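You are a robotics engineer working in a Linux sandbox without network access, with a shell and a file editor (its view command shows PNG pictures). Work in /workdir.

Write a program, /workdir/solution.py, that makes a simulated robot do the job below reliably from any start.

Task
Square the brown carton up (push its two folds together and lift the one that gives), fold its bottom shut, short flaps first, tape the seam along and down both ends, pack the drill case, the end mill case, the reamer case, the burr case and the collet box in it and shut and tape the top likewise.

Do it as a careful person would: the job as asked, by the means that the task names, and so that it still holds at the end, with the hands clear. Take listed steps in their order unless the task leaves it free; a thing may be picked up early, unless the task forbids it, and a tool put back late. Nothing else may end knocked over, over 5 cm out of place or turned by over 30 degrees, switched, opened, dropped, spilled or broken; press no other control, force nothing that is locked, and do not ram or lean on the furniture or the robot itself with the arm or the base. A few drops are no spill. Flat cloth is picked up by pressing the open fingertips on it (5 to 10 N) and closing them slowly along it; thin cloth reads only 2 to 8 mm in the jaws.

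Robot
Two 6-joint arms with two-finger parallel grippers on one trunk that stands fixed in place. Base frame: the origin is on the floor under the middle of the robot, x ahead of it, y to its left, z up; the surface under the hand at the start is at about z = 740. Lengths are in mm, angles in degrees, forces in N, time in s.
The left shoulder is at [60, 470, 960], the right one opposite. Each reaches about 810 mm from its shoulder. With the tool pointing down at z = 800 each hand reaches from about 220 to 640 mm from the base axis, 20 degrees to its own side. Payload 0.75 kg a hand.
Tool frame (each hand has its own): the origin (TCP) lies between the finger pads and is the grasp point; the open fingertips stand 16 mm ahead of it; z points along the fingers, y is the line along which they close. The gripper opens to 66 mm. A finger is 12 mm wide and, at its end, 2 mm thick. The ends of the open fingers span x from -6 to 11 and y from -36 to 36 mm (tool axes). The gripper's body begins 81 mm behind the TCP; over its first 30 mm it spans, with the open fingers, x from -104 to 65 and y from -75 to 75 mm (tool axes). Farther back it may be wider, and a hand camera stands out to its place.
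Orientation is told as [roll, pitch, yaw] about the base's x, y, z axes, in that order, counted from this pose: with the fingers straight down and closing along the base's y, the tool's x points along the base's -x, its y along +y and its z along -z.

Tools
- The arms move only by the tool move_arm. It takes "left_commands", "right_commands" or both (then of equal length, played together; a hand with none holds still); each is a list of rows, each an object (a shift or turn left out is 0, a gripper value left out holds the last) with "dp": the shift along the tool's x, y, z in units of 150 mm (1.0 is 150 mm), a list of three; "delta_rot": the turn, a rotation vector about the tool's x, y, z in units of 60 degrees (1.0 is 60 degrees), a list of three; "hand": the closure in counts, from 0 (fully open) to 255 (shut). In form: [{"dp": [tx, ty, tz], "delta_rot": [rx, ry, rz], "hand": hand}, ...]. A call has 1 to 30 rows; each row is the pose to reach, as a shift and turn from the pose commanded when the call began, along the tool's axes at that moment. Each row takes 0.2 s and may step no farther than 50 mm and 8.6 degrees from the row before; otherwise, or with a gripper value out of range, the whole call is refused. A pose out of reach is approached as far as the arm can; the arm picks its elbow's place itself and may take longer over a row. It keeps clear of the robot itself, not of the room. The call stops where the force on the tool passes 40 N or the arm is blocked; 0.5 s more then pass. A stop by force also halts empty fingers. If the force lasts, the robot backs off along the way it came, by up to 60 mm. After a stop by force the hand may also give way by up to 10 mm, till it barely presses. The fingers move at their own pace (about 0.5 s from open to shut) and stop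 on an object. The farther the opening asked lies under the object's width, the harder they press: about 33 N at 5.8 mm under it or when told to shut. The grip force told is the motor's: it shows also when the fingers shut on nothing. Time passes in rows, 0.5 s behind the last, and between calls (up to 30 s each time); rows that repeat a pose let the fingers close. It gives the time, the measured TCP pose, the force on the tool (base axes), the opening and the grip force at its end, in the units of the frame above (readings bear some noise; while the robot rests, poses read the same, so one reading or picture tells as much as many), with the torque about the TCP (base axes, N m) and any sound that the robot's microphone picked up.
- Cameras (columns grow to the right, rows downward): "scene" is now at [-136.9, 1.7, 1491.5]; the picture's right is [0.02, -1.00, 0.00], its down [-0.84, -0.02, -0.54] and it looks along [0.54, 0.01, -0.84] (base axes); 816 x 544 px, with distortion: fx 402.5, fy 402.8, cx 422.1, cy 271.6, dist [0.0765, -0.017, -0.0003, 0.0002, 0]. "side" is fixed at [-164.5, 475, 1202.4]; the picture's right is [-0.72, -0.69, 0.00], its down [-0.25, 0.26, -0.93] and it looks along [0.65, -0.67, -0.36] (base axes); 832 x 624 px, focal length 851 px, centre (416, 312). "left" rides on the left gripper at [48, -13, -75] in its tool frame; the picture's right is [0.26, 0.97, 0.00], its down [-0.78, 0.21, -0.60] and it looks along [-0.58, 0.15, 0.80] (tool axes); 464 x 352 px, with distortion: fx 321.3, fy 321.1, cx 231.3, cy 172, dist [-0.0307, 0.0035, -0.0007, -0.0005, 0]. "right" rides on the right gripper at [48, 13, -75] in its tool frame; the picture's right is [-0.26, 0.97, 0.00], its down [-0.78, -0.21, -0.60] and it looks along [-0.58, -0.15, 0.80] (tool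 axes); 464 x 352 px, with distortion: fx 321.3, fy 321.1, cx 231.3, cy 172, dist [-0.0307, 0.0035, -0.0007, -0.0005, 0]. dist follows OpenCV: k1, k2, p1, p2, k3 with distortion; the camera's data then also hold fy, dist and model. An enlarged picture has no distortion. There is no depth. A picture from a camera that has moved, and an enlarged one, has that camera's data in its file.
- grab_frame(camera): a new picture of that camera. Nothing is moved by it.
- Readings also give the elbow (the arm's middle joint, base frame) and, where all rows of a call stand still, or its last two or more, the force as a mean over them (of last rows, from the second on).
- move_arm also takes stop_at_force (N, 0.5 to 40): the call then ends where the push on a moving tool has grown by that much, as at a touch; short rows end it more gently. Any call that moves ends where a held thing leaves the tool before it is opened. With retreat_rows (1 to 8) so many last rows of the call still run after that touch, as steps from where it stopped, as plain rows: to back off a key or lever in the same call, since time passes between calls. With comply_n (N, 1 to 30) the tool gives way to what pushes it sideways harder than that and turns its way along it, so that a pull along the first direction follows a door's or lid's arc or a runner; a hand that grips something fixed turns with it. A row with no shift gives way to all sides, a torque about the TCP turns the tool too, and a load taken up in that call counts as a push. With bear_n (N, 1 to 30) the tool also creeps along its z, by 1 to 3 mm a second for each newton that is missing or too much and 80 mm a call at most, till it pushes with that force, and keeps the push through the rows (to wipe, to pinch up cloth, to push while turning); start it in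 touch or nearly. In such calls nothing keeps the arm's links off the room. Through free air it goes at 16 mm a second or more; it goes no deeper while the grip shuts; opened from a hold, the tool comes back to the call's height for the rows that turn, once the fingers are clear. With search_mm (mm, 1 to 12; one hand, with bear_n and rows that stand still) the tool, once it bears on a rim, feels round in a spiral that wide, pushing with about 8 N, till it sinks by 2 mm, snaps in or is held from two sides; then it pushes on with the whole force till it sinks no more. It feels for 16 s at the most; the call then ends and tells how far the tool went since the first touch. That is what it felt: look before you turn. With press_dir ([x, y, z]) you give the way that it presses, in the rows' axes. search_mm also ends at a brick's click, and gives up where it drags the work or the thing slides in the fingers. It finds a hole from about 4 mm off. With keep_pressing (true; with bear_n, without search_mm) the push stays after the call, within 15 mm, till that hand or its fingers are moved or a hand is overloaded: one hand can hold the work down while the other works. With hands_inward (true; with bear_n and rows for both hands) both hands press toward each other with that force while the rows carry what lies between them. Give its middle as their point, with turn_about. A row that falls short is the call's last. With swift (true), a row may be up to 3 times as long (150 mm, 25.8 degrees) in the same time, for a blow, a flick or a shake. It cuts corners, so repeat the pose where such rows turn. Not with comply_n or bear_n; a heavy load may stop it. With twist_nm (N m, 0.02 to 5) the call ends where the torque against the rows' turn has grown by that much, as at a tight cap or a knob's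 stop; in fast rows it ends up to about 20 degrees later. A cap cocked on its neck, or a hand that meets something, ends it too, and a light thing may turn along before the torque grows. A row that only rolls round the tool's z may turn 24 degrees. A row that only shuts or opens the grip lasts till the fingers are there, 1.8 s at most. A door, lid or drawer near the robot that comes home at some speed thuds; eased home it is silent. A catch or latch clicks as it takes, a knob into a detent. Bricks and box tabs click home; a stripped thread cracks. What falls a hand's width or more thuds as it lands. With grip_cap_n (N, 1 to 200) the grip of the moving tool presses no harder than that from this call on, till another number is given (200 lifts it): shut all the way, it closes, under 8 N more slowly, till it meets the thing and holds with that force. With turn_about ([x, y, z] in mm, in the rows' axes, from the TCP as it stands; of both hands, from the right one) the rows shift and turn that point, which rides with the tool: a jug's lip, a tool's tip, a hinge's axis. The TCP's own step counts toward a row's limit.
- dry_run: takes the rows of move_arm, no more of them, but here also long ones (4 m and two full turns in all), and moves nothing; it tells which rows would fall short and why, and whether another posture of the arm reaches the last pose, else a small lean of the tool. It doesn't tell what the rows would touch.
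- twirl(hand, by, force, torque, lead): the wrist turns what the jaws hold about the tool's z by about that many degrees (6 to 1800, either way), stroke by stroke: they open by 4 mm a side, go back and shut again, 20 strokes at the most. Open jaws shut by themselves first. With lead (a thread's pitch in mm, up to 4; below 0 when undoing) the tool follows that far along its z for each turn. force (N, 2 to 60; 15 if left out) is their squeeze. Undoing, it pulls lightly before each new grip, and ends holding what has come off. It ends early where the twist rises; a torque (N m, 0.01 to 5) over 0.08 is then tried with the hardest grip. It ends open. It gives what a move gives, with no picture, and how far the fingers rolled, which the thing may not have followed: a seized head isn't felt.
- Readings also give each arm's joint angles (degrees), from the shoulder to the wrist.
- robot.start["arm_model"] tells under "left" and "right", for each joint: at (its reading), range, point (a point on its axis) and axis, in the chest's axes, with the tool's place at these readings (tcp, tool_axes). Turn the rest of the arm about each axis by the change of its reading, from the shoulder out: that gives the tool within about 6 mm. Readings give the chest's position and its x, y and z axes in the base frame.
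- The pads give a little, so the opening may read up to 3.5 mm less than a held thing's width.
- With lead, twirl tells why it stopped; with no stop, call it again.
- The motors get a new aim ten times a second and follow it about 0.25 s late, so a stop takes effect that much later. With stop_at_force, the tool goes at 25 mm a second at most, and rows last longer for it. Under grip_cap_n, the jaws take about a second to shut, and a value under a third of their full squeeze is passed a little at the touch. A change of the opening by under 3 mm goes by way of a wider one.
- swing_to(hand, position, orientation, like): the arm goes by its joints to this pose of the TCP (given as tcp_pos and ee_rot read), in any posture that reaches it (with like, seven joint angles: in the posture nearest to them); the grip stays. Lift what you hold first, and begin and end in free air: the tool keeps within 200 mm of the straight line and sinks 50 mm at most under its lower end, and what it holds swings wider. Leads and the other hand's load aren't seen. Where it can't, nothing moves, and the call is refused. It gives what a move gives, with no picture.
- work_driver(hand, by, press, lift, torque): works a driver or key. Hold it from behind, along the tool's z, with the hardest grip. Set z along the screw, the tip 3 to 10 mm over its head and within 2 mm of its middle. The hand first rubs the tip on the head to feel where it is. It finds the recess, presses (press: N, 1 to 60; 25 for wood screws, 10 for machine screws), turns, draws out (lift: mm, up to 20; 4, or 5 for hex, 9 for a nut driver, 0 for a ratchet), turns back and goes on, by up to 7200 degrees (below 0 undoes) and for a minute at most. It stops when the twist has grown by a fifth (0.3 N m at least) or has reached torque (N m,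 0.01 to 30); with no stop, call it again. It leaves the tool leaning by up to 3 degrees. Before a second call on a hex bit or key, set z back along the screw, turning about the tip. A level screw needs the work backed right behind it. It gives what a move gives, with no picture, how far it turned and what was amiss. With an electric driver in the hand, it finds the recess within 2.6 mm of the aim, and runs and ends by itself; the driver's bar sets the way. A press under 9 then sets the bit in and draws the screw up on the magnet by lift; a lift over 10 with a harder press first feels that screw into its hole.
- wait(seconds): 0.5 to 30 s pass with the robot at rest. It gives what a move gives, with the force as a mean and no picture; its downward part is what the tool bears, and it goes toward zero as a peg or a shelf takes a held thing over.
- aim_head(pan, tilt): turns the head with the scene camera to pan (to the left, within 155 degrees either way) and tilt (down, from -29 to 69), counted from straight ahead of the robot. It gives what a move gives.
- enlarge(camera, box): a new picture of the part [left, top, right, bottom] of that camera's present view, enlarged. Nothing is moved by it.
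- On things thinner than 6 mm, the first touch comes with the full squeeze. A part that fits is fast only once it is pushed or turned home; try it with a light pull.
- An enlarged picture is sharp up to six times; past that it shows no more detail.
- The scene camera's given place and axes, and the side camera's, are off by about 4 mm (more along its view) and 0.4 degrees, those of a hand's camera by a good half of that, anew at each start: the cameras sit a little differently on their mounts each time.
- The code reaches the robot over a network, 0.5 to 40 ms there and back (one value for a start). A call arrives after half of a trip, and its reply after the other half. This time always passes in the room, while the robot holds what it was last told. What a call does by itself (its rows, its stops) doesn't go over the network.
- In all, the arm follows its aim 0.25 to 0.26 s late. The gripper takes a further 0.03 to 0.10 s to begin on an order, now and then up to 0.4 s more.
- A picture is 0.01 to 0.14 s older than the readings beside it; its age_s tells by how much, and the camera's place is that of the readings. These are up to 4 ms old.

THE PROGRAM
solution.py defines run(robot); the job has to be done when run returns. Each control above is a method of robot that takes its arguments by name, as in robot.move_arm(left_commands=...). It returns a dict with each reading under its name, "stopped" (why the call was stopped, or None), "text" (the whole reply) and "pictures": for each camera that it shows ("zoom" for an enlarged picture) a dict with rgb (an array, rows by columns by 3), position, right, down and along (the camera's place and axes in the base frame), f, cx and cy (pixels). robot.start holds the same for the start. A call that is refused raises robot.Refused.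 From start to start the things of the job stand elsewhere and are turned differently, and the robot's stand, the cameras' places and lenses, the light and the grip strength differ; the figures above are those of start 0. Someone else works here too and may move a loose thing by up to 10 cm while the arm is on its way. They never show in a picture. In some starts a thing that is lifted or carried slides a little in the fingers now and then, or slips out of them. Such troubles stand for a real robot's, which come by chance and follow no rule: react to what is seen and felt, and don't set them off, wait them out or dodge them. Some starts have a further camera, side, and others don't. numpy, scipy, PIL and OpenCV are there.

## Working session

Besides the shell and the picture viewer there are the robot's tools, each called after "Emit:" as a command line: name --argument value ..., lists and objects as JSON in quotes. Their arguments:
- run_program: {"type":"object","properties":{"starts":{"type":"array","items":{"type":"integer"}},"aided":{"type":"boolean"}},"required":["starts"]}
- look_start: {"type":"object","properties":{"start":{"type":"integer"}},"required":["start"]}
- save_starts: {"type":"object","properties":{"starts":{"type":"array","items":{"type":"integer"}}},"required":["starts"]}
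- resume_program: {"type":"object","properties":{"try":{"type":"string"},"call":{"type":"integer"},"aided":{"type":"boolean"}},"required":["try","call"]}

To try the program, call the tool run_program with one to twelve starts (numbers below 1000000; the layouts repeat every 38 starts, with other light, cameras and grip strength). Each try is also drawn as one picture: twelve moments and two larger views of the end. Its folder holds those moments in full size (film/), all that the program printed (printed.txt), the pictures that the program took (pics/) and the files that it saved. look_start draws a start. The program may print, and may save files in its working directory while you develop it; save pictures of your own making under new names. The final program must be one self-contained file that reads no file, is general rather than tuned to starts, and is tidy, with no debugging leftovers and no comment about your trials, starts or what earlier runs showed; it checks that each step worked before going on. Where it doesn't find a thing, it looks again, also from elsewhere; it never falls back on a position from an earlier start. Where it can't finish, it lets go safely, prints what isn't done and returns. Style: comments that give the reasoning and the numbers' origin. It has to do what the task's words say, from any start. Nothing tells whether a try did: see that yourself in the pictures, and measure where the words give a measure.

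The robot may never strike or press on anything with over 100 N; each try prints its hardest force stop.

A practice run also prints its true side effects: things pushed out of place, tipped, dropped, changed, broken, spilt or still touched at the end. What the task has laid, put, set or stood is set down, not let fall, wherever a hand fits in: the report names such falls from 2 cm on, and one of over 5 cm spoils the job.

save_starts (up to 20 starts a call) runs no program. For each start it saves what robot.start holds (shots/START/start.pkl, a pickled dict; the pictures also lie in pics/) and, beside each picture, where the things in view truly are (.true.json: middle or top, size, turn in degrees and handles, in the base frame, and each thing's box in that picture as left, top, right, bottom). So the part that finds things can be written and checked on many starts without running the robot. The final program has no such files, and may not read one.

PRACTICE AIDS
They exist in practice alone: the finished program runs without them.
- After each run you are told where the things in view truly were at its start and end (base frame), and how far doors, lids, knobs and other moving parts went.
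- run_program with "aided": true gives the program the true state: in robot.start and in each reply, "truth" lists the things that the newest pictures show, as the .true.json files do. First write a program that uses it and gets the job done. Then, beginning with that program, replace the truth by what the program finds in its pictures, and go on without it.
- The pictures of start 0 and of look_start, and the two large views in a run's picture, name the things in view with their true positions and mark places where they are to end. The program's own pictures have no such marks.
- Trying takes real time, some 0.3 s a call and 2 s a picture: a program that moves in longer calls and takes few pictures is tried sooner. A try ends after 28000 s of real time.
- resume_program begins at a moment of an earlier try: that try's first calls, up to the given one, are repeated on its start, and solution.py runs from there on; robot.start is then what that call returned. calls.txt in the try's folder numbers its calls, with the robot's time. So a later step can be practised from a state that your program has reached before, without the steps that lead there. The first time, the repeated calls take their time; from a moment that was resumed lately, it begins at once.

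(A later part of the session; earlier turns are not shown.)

```bash
cd /workdir/dev; cut -c1-200 ../runs/068*/log.txt | awk '/fold gave/{k=1} k' | sed 's/ F .*//' 
```

```text
  [191] fold gave True 6.5
[193] th 49.1 front [416.0, -169.0, 742.0] -88.0 0 tips [404.5 -66.4 739.4] [ 419.5 -365.1  856.8] lag [-1.9 -2.2  1.6] [-2.1  0.5  1.6]
[195] th 64.8 front [416.0, -169.0, 742.0] -88.0 0 tips [404.3 -65.7 738.3] [ 418.8 -331.7  879.6] lag [-1.7 -3.   2.7] [-3.   0.  -0.1]
[197] th 80.3 front [416.0, -170.0, 743.0] -88.0 0 tips [404.1 -66.  738.6] [ 416.2 -293.7  892.5] lag [-1.5 -2.6  2.4] [-2.3 -0.6 -1.2]
[199] th 95.7 front [416.0, -170.0, 743.0] -88.0 1 tips [403.7 -66.1 739.2] [ 414.1 -254.   895.1] lag [-1.1 -2.4  1.6] [-2.1 -1.1 -2. ]
[203] th 105.8 front [416.0, -170.0, 742.0] -88.0 0 tips [395.5  86.7 894.1] [ 413.5 -227.   890.2] lag [-0.6 -5.4 11.8] [-2.9  0.  -2.5]
[205] th 114.1 front [416.0, -170.0, 742.0] -88.0 0 tips [395.5  86.7 894.1] [ 411.4 -206.2  883. ] lag [-0.6 -5.4 11.8] [-1.8 -1.1 -2.5]
[207] th 122.5 front [416.0, -170.0, 742.0] -88.0 0 tips [395.6  86.7 895. ] [ 410.3 -187.2  872.8] lag [-0.6 -5.4 10.9] [-1.8 -1.7 -2. ]
[209] th 130.6 front [416.0, -170.0, 742.0] -88.0 0 tips [395.1  87.  894.4] [ 409.1 -170.   861.7] lag [-0.2 -5.7 11.5] [-1.3 -1.9 -3.3]
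[211] th 135.0 front [416.0, -172.0, 742.0] -88.0 0 tips [395.1  87.  894.4] [ 416.6 -163.4  853.1] lag [-0.2 -5.7 11.5] [-9.2  4.8 -7.2]
[213] th 129.4 front [415.0, -179.0, 742.0] -87.0 0 tips [395.1  87.  894.4] [ 409.8 -181.8  863.3] lag [-0.2 -5.7 11.5] [-1.6 -0.6  3.1]
[215] th 116.4 front [415.0, -179.0, 742.0] -87.0 0 tips [395.2  86.9 895.2] [ 410.5 -210.5  880.8] lag [-0.3 -5.6 10.6] [-0.8 -1.7  1.8]
[217] th 104.0 front [415.0, -179.0, 742.0] -87.0 0 tips [394.7  87.3 894.6] [ 412.9 -240.9  891.8] lag [ 0.2 -5.9 11.2] [-1.6 -1.4 -0.5]
[219] th 93.6 front [415.0, -179.0, 742.0] -87.0 0 tips [394.7  87.3 894.6] [ 416.6 -267.5  895.2] lag [ 0.2 -5.9 11.2] [-3.9 -0.8 -1.6]
[221] th 83.3 front [415.0, -179.0, 742.0] -87.0 0 tips [394.8  87.2 895.5] [ 418.1 -294.7  894.1] lag [ 0.1 -5.9 10.3] [-4.   0.5 -2.8]
[223] th 72.1 front [415.0, -179.0, 742.0] -87.0 0 tips [394.8  87.2 895.5] [ 419.5 -322.4  887.1] lag [ 0.1 -5.9 10.3] [-4.1  2.9 -2.6]
== [227] 2 square the carton up t=381 cpu=12 heard 
    [415.0, -179.0, 742.0] -88.0 0 bbf=0 btf=0 bw=108.8 rbf=-0 rtf=-0 rw=71.2
    true [ 416.  -202.9  814.9] yaw -87.8 up [ 1.  0. -0.] th 71.2 | seen [ 413.2 -198.6  -87.8   14.7]
[237] th 71.2 front [416.0, -176.0, 742.0] -88.0 0 tips [410.9 -94.7 815.8] [ 417.4 -303.9  813.8] lag [-1.9 -0.9  0.8] [-0.2  2.5  2.6]
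[239] th 69.4 front [416.0, -174.0, 743.0] -88.0 0 tips [411.6 -95.  815.1] [ 417.3 -303.6  814.2] lag [-2.5 -0.5  1.4] [0.  2.3 2.3]
[243] th 73.5 front [322.0, -134.0, 864.0] -38.0 90 tips [305.  -20.4 863.5] [ 464.6 -151.9  864. ] lag [ 1.   1.6 -1.4] [-0.7  0.8 -1.9]
[245] th 73.4 front [322.0, -132.0, 864.0] -38.0 90 tips [305.  -16.6 860.9] [ 467.1 -152.   863. ] lag [-1.2 -0.2  1.1] [-0.9 -1.1 -0.9]
[247] th 73.4 front [322.0, -132.0, 864.0] -38.0 90 tips [290.8  -4.5 854.4] [ 481.6 -164.6  862.8] lag [-0.1 -1.4  7.3] [-2.3  0.6 -0.7]
== [251] 3 stand it bottom up t=421 cpu=16 heard 
    [322.0, -132.0, 864.0] -38.0 90 bbf=0 fbf=0.1 lbf=0 rbf=-0 rw=73.4
    true [384.6 -87.1 863.7] yaw -38.1 up [ 0. -0. -1.] th 73.4 | seen [385.1 -85.6 142.6 -18.4 912.    0.    0.    0.    0. ]
```

```bash
cd /workdir; ls; wc -l src/*.py dev/*.py; ls -d runs/* 2>/dev/null | tail -5; ls | tail -20
```

```text
dev
pics
runs
shots
solution.py
src
start0
tools
view
   229 src/a_model.py
   271 src/b_arms.py
   454 src/c_vision.py
   113 src/d_eyes.py
   234 src/e_paths.py
   129 src/f_plan.py
   577 src/g_job.py
     3 dev/build.py
    24 dev/col.py
     8 dev/ed.py
    17 dev/fake.py
   132 dev/harness.py
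   351 dev/job.py
    64 dev/kin.py
   194 dev/lib.py
    12 dev/ortho.py
     6 dev/p.py
    13 dev/plan.py
     8 dev/q.py
    14 dev/sheet.py
  2007 dev/sol.py
    10 dev/t1.py
     4 dev/t10.py
    11 dev/t11.py
    14 dev/t12.py
     9 dev/t2.py
    10 dev/t20.py
     8 dev/t21.py
     8 dev/t22.py
     6 dev/t23.py
    23 dev/t3.py
    44 dev/t4.py
    40 dev/t5.py
    10 dev/t6.py
    21 dev/t7.py
    18 dev/t8.py
     5 dev/t9.py
     6 dev/tg.py
    43 dev/tv.py
    47 dev/vis.py
    23 dev/x1.py
  5220 total
runs/065_start20
runs/066_start20
runs/067_start0
runs/067_start20
runs/068_start0
dev
pics
runs
shots
solution.py
src
start0
tools
view
```

```bash
cd /workdir; cat src/a_model.py src/b_arms.py
```

```text
"""Square, fold, tape, pack and seal the brown carton.

The carton is too light to stay put under one hand, so every fold is made by both hands pushing
against each other. The joints are soft, so each pose carries the push that is expected there, and
the command is set beyond the pose by as much as the joints will give. Things are found by fitting
the outline of a small model to their colour in the picture.

Lengths are in mm, angles in degrees and forces in N, in the base frame unless a comment says
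otherwise. On the carton, `along` runs with the seam towards the left hand's end, and `across`
runs at right angles to it towards the long wall that is nearer the robot.
"""
from collections import namedtuple
from copy import copy
from functools import partial

import cv2
import numpy as np
from scipy.optimize import least_squares, minimize
from scipy.spatial.transform import Rotation


class Trouble(Exception):
    """A step did not work; the message tells what was seen or felt."""


# ---------------------------------------------------------------------------------------------
# Geometry

X, Y, Z = np.eye(3)
NONE = np.zeros(3)
TABLE = 740.0                               # height of the table top
DOWN = np.diag([-1.0, 1.0, -1.0])           # the tool's axes at roll = pitch = yaw = 0

# A tool pose: TCP, axes, and the force (optionally also the torque, N m) that it is to exert.
Pose = namedtuple('Pose', 'p R push', defaults=[NONE])


def vec(*values):
    return np.array(values, float)


def unit(v):
    return v / np.linalg.norm(v)


def sin(degrees):
    return np.sin(np.radians(degrees))


def cos(degrees):
    return np.cos(np.radians(degrees))


def heading(degrees):
    return vec(cos(degrees), sin(degrees), 0)


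def azimuth(v):
    return np.degrees(np.arctan2(v[1], v[0]))


def wrap(degrees, period=360):
    return (degrees + period / 2) % period - period / 2


def rot(axis, degrees):
    x, y, z = unit(axis)
    K = np.array([[0, -z, y], [z, 0, -x], [-y, x, 0]])
    return np.eye(3) + sin(degrees) * K + (1 - cos(degrees)) * K @ K


def turn_between(R0, R1):
    """The rotation vector, in degrees about the axes of R0, that leads to R1."""
    return Rotation.from_matrix(R0.T @ R1).as_rotvec(degrees=True)


def axes(z, y):
    """Tool axes with the fingers along z, closing as nearly along y as they can."""
    z = unit(z)
    x = unit(np.cross(y, z))
    return np.column_stack([x, np.cross(z, x), z])


def leaning(way, lean, roll=0):
    """Fingers that point `lean` from straight down towards `way`. At roll 0 the jaws are level
    and the gripper's bulky side (its -x) is uppermost."""
    return axes(way * sin(lean) - Z * cos(lean), np.cross(Z, way)) @ rot(Z, roll)


TIP = vec(3, 0, 16)                         # the end of the shut fingers, in the tool's axes


def tip_at(point, R, push=NONE, side=0):
    """The pose that puts the fingertips' end at a point; with `side`, the end of the finger that
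    stands so far along the tool's y."""
    return Pose(point - R @ (TIP + side * Y), R, push)


def tip_of(pose, side=0):
    return pose.p + pose.R @ (TIP + side * Y)


def shifted(pose, by):
    return Pose(pose.p + by, pose.R)


def between(a, b, step, turn):
    """How many rows a straight move takes."""
    return max(1, int(np.ceil(max(np.linalg.norm(b.p - a.p) / step,
                                  np.linalg.norm(turn_between(a.R, b.R)) / turn) - 1e-6)))


def blend(a, b, rows):
    """The poses of a straight move from a to b, without a itself."""
    turn = turn_between(a.R, b.R)
    first, last = (np.r_[pose.push, NONE][:6] for pose in (a, b))
    return [Pose(a.p + k * (b.p - a.p),
                 a.R @ Rotation.from_rotvec(k * turn, degrees=True).as_matrix(),
                 first + k * (last - first)) for k in np.arange(1, rows + 1) / rows]


# ---------------------------------------------------------------------------------------------
# The arms' model. Lengths and ranges are those of robot.start['arm_model']; the right arm is the
# left one mirrored.

LEFT, RIGHT = HANDS = ('left', 'right')
MIRROR = {LEFT: -1, RIGHT: 1}
SHOULDER = {LEFT: vec(60, 470, 960), RIGHT: vec(60, -470, 960)}
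UPPER_ARM, FOREARM, HAND_LENGTH = vec(60, 0, 300), 300.0, 200.0
RANGES = np.array([[-175, 175], [-104, 70], [2, 178], [-175, 175], [-105, 126], [-175, 175]])

# Joint stiffness (N m per radian) and the lag from friction (degrees), fitted to the difference
# between commanded and read joint angles.
STIFFNESS = vec(78, 265, 227, 45, 80, 20)
FRICTION_LAG = vec(0.12, 0.45, 0.38, 0.17, 0.1, 0.1)


def chain(hand, q):
    """The tool's pose at joint angles q, and the Jacobian (m and radians)."""
    s = MIRROR[hand]
    waist = rot(Z, s * q[0])
    fore = waist @ rot(Y, q[1] + q[2])
    rolled = fore @ rot(Z, s * q[3])
    R = rolled @ rot(Y, q[4]) @ rot(Z, s * q[5])
    elbow = SHOULDER[hand] + waist @ rot(Y, q[1]) @ UPPER_ARM
    wrist = elbow + FOREARM * fore[:, 2]
    p = wrist + HAND_LENGTH * R[:, 2]
    spin = np.array([s * Z, waist[:, 1], waist[:, 1], s * fore[:, 2], rolled[:, 1], s * R[:, 2]])
    lever = (p - np.array([SHOULDER[hand], SHOULDER[hand], elbow, wrist, wrist, wrist])) / 1000
    return Pose(p, R), np.hstack([np.cross(spin, lever), spin]).T


def postures(hand, pose):
    """Joint angles for a pose with the wrist bent down and with it bent up, and the reach that
    is left over (mm)."""
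    s = MIRROR[hand]
    wrist = pose.p - HAND_LENGTH * pose.R[:, 2] - SHOULDER[hand]
    upper, distance = np.linalg.norm(UPPER_ARM), np.linalg.norm(wrist)
    crook = np.degrees(np.arctan2(UPPER_ARM[0], UPPER_ARM[2]))
    bend = np.arccos(np.clip((distance ** 2 - upper ** 2 - FOREARM ** 2) / (2 * upper * FOREARM),
                             -1, 1))
    lift = (np.arctan2(np.hypot(*wrist[:2]), wrist[2])
            - np.arctan2(FOREARM * np.sin(bend), upper + FOREARM * np.cos(bend)))
    arm = [s * azimuth(wrist), np.degrees(lift) - crook, np.degrees(bend) + crook]
    M = (rot(Z, s * arm[0]) @ rot(Y, arm[1] + arm[2])).T @ pose.R
    pitch = np.degrees(np.arccos(np.clip(M[2, 2], -1, 1)))
    first, last = s * azimuth(M[:, 2]), s * azimuth([-M[2, 0], M[2, 1]])
    return ([vec(*arm, first, pitch, last), vec(*arm, wrap(first + 180), -pitch, wrap(last + 180))],
            upper + FOREARM - distance)


def nearest_posture(hand, pose, q):
    """The joint angles for a pose that lie nearest q, and their margin to the arm's limits."""
    both, spare = postures(hand, pose)
    best = min(both, key=lambda option: np.abs(option - q).sum())
    return best, min(spare, (best - RANGES[:, 0]).min(), (RANGES[:, 1] - best).min())


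def margin(hand, poses, q):
    """The least margin (mm or degrees) along straight moves through poses, beginning at q. A
    joint that would have to jump, as near the wrist's singularity, counts against it."""
    least = nearest_posture(hand, poses[0], q)[1]
    for a, b in zip(poses, poses[1:]):
        for pose in blend(a, b, between(a, b, 25, 5)):
            following, spare = nearest_posture(hand, pose, q)
            least, q = min(least, spare, 30 - np.abs(following - q).max()), following
    return least


def droop(q, J):
    """How far the joints sink under the arm's own weight (degrees), fitted like STIFFNESS."""
    fore = sin(q[1] + q[2])
    return vec(0, 0.15 + 1.05 * sin(q[1] + 11.3) + 0.45 * fore - J[2, 4], 0.8 * fore - 0.35,
               -3.5 * J[2, 3], -J[2, 4], 0)


def lattice(xs, ys, zs, pitch=14):
    sides = [np.linspace(a, b, int(abs(b - a) / pitch) + 2) for a, b in (xs, ys, zs)]
    return np.stack(np.meshgrid(*sides), -1).reshape(-1, 3)


def finger_points(opening, length=70):
    """Corners of the fingers' cross-sections in the tool's axes: 10 mm by 2 mm at the end, and
    growing at 18 degrees on the edges and 21 degrees on the backs."""
    return np.array([TIP + (i * (5 + 0.32 * back), j * (opening / 2 + 2 + 0.38 * back), -back)
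                     for back in range(0, length + 1, 10) for i in (-1, 0, 1) for j in (-1, 1)])


# The rest of the gripper in the tool's axes: finger rail, camera, mount and wrist.
BODY = np.vstack([lattice((-30, 30), (-75, 75), (-75, -100)),
                  lattice((40, 65), (-26, 26), (-70, -90)),
                  lattice((-40, -110), (-22, 22), (-100, -150)),
                  lattice((-28, 28), (-28, 28), (-100, -225), 30)])

# An obstacle: middle, axes and half sizes.
Box = namedtuple('Box', 'middle axes half')
PLATE = Box(vec(-20, 0, 783), np.eye(3), vec(200, 700, 50))     # the deck that bears the arms


def clearance(points, boxes):
    """The least distance from points to boxes, up to 60 mm; below 0 inside one."""
    least, middle = 60.0, points.mean(0)
    radius = np.linalg.norm(points - middle, axis=1).max()
    for box in boxes:
        if np.max(np.abs((middle - box.middle) @ box.axes) - box.half) - radius < least:
            out = np.abs((points - box.middle) @ box.axes) - box.half
            least = min(least, (np.linalg.norm(np.maximum(out, 0), axis=1)
                                + np.minimum(out.max(1), 0)).min())
    return least


# ---------------------------------------------------------------------------------------------
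# Moving

# Waist, shoulder and elbow at rest: the wrist is 500 mm over the table and out at the side, so
# the hand may turn any way there, and it hides none of the work from the head's camera.
REST = {LEFT: vec(18, -15, 100, 0, 85, 0), RIGHT: vec(-10, -15, 100, 0, 85, 0)}


def by_hand(pairs):
    """Pairs of (left pose, right pose) as each hand's path."""
    return dict(zip(HANDS, zip(*pairs)))


class Arm:
    """What has been asked of one arm, and how to ask so that it gets there."""

    def __init__(self, hand):
        self.hand = hand
        self.zero = np.zeros(6)             # true joint angles less the read ones
        self.load = (0.0, NONE)             # weight in the hand, and its middle in the tool's axes

    def restart(self, q):
        """Take the place where the arm is as its goal: at the beginning, and after a stop."""
        self.goal, self.q = chain(self.hand, q)[0], q
        self.bias, self.drag = np.zeros(6), np.zeros(6)
        self.sent, self.guessed = self.command(self.q, NONE), True

    def command(self, q, push):
        """The pose to command so that the soft joints come to rest at q, exerting `push`."""
        self.drag = np.clip(self.drag + (q - self.q) / 0.15, -1, 1)
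        self.q = q
        pose, J = chain(self.hand, q)
        weight, middle = self.load
        wrench = np.r_[push, NONE][:6] + np.r_[weight * Z, np.cross(pose.R @ middle / 1000, weight * Z)]
        give = np.degrees(J.T @ wrench / STIFFNESS)
        aim = q - self.zero - droop(q, J) + FRICTION_LAG * self.drag + self.bias + give
        return chain(self.hand, aim)[0]


class Motion:
    """Moves of one or both hands. Arguments named `paths`, `poses` or `jaws` map hands to theirs."""

    def __init__(self, robot):
        self.robot, self.reading, self.heard = robot, robot.start, ''
        self.arms = {hand: Arm(hand) for hand in HANDS}
        self.restart()

    def call(self, name, **arguments):
        try:
            reply = getattr(self.robot, name)(**arguments)
        except self.robot.Refused as refusal:
            raise Trouble(f'{name} was refused: {refusal}') from None
        if 'left_tcp_pos' in reply:
            self.reading = reply
        self.heard += ''.join(line for line in reply['text'].splitlines() if 'heard' in line)
        return reply

    def act(self, name, loose=False, **arguments):
        """A call that moves. With `loose`, the jaws may lose what they pinch."""
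        try:
            reply = self.call(name, **arguments)
            if reply['stopped'] and not (loose and 'left the tool' in reply['stopped']):
                raise Trouble(reply['stopped'])
            if 'out of reach' in reply['text']:
                raise Trouble('a pose was out of reach')
        except Trouble:
            self.restart()
            raise

    def restart(self):
        for hand, arm in self.arms.items():
            arm.restart(self.joints(hand))

    def joints(self, hand):
        """The true joint angles. The third of the seven readings is a dummy."""
        return np.delete(self.reading[hand + '_joint angles'], 2) + self.arms[hand].zero

    def pose(self, hand):
        return chain(hand, self.joints(hand))[0]

    def set_zero(self, hand, zero):
        arm = self.arms[hand]
        arm.q, arm.zero = arm.q + zero - arm.zero, zero
        arm.goal = chain(hand, arm.q)[0]

    def opening(self, hand):
        return self.reading[hand + '_gripper_width']

    def goal(self, hand):
        return self.arms[hand].goal

    def lag(self, hand):
        return self.goal(hand).p - self.pose(hand).p

    def send(self, rows, jaws=None, loose=False, **options):
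        """Play rows of (joint angles, push), at most 30 a call and less than half a turn."""
        commands = {hand: [] for hand in rows}
        last = [self.arms[hand].sent for hand in rows]
        for row in zip(*rows.values()):
            poses = [self.arms[hand].command(*wish) for hand, wish in zip(rows, row)]
            count = max(between(a, b, 49, 8.5) for a, b in zip(last, poses))    # a row's limits
            for hand, a, b in zip(rows, last, poses):
                commands[hand] += blend(a, b, count)
            last = poses
        while any(commands.values()):
            count = 0
            for row in zip(*(commands[hand][:30] for hand in rows)):
                if count and any(np.linalg.norm(turn_between(self.arms[hand].sent.R, pose.R)) > 160
                                 for hand, pose in zip(rows, row)):
                    break
                count += 1
            arguments = {}
            for hand in rows:
                origin = self.arms[hand].sent
                grip = {'hand': round(255 * (1 - min(jaws[hand], 66) / 66))} if hand in (jaws or ()) else {}
                arguments[hand + '_commands'] = [
                    {'dp': (origin.R.T @ (pose.p - origin.p) / 150).tolist(),
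                     'delta_rot': (turn_between(origin.R, pose.R) / 60).tolist(), **grip}
                    for pose in commands[hand][:count]]
            self.act('move_arm', loose, **arguments, **options)
            for hand in rows:
                self.arms[hand].sent, commands[hand] = commands[hand][count - 1], commands[hand][count:]

    def follow(self, paths, step=30, turn=6, jaws=None, **options):
        """Move in straight lines through lists of poses, at `step` mm and `turn` degrees a row.
        A push changes by 1.5 N a row at most, since it stands for a shift of some millimetres."""
        rows = {hand: [] for hand in paths}
        last = {hand: self.goal(hand) for hand in paths}
        q = {hand: self.arms[hand].q for hand in paths}
        for poses in zip(*paths.values()):
            count = max(max(between(last[hand], pose, step, turn),
                            int(np.linalg.norm(pose.push[:3] - last[hand].push[:3]) / 1.5) + 1)
                        for hand, pose in zip(paths, poses))
            for hand, pose in zip(paths, poses):
                for row in blend(last[hand], pose, count):
                    following, spare = nearest_posture(hand, row, q[hand])
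                    if spare < 0 or np.abs(following - q[hand]).max() > 40:
                        raise Trouble(f'the {hand} hand cannot reach {np.round(row.p)}')
                    q[hand] = following
                    rows[hand].append((following, row.push))
                last[hand] = pose
        for hand in paths:
            self.arms[hand].goal = last[hand]
        self.send(rows, jaws, **options)

    def move(self, hand, *poses, jaw=None, **options):
        self.follow({hand: poses}, jaws=None if jaw is None else {hand: jaw}, **options)

    def both(self, *pairs, **options):
        self.follow(by_hand(pairs), **options)

    def grip(self, jaws, **options):
        self.follow({hand: [self.goal(hand)] * 2 for hand in jaws}, jaws=jaws, **options)

    def bend(self, poses, angles, pushes):
        """Take both hands through the pairs poses(angle, pushes) against a resistance that is not
        known. A hand that trails lacks as much push as its joints have given, and gets most of it."""
        for angle in angles:
            for _ in range(3):
                pair = poses(angle, pushes)
                self.both(pair, step=8)
                trails, gives = [], []
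                for hand, pose in zip(HANDS, pair):
                    lever = unit(pose.push) @ chain(hand, self.arms[hand].q)[1][:3]
                    trails.append(self.lag(hand) @ unit(pose.push))
                    gives.append(1000 * np.sum(lever ** 2 / STIFFNESS))
                pushes = np.clip(pushes + 0.7 * np.divide(trails, np.maximum(gives, 1.5)), 1, 18)
                if max(trails) < 6:
                    break
        return pushes

    def trim(self, *hands):
        """In free air: take what the joints now miss their goal by into all later commands."""
        for hand in hands:
            arm = self.arms[hand]
            arm.bias = arm.bias + arm.q - self.joints(hand)

    def glide(self, routes, jaws=None):
        """Move by the joints through lists of joint angles; the hand that is done first waits."""
        rows = {}
        for hand, route in routes.items():
            q, rows[hand] = self.arms[hand].q, []
            for target in route:
                poses = [chain(hand, q + k * (target - q))[0] for k in np.linspace(0, 1, 9)]
                count = max(int(np.abs(target - q).max() / 8) + 1,
                            *(between(a, b, 40 / 8, 7.5 / 8) for a, b in zip(poses, poses[1:])))
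                rows[hand] += [(angles, NONE) for angles in np.linspace(q, target, count + 1)[1:]]
                q = target
        count = max(map(len, rows.values()))
        for hand, row in rows.items():
            row += row[-1:] * (count - len(row))
            self.arms[hand].goal = chain(hand, row[-1][0])[0]
        self.send(rows, jaws)
        for hand in routes:
            if np.abs(self.joints(hand) - self.arms[hand].q).max() > 25:
                self.restart()
                raise Trouble(f'the {hand} arm took another posture than the one asked for')

    def folded(self, hand):
        """The arm drawn back and up in its own plane."""
        q = self.arms[hand].q
        return np.r_[q[0], REST[hand][1:3], q[3:]]

    def rest(self, *hands, jaws=None):
        """Draw the arms back to their rest, leaving the wrists as they are."""
        self.glide({hand: [self.folded(hand), np.r_[REST[hand][:3], self.arms[hand].q[3:]]]
                    for hand in hands}, jaws)

    def swing(self, hand, q):
        """swing_to takes the wrist through its singularity. It also names a pose outright, whereas
        rows count from the last command, which after a stop is only guessed."""
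        arm = self.arms[hand]
        arm.bias, arm.guessed = np.zeros(6), False
        arm.goal, arm.sent = chain(hand, q)[0], arm.command(q, NONE)
        turn = Rotation.from_matrix(arm.sent.R @ DOWN.T).as_euler('xyz', degrees=True)
        self.act('swing_to', hand=hand, position=arm.sent.p.tolist(), orientation=turn.tolist(),
                 like=np.insert(q, 2, 0).tolist())

    def travel(self, targets, jaws=None):
        """Go to joint angles by way of the rest, where the wrist has room to turn."""
        def resting(hand, bend):
            q = self.arms[hand].q
            return np.r_[REST[hand][:3], q[3], bend, q[5]]

        bends = {hand: self.arms[hand].q[4] for hand in targets}
        routes = {hand: [self.folded(hand), resting(hand, np.copysign(max(abs(bend), 30), bend))]
                  for hand, bend in bends.items()}
        swings = [hand for hand in targets if bends[hand] * targets[hand][4] < 0 or self.arms[hand].guessed]
        if swings:
            self.glide({hand: [route[0], resting(hand, np.copysign(30, bends[hand]))]
                        for hand, route in routes.items()}, jaws)
            for hand in swings:
                self.swing(hand, resting(hand, np.copysign(30, targets[hand][4])))
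            routes = {hand: [] for hand in targets}
        for hand, target in targets.items():
            arm = REST[hand][:3]
            routes[hand] += [np.r_[arm, target[3:]], np.r_[target[0], arm[1:], target[3:]], target]
        self.glide(routes, jaws)

    def begin(self, paths, jaws=None):
        """Travel to the first poses of paths, in the postures that can follow them best."""
        targets = {}
        for hand, poses in paths.items():
            options = [(margin(hand, poses, q), q) for q in postures(hand, poses[0])[0]]
            spare, targets[hand] = max(options, key=lambda option: min(option[0], 12) + (option[1][4] > 0))
            if spare < 0:
                raise Trouble(f'the {hand} hand cannot work at {np.round(poses[-1].p)}')
        self.travel(targets, jaws)
        self.trim(*paths)

    def settle(self, *hands):
        """In free air: take up what the joints miss their goal by."""
        self.trim(*hands)
        self.follow({hand: [self.goal(hand)] for hand in hands})

    def lift(self, hand, by, **options):
        self.move(hand, shifted(self.goal(hand), by), **options)

    def back_out(self, hand):
        """From wherever a hand is: back along its fingers and up, as far as it reaches."""
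        pose = self.goal(hand)
        back = shifted(pose, -20 * pose.R[:, 2])
        rise = max(0, TABLE + 210 - tip_of(back)[2])
        for share in (1, 0.6, 0.3):
            path = [Pose(pose.p, pose.R), *lifting(hand, back, max(45, share * rise))]
            if margin(hand, path, self.arms[hand].q) > 0:
                self.move(hand, *path, step=15)
                break
        self.rest(hand)
```

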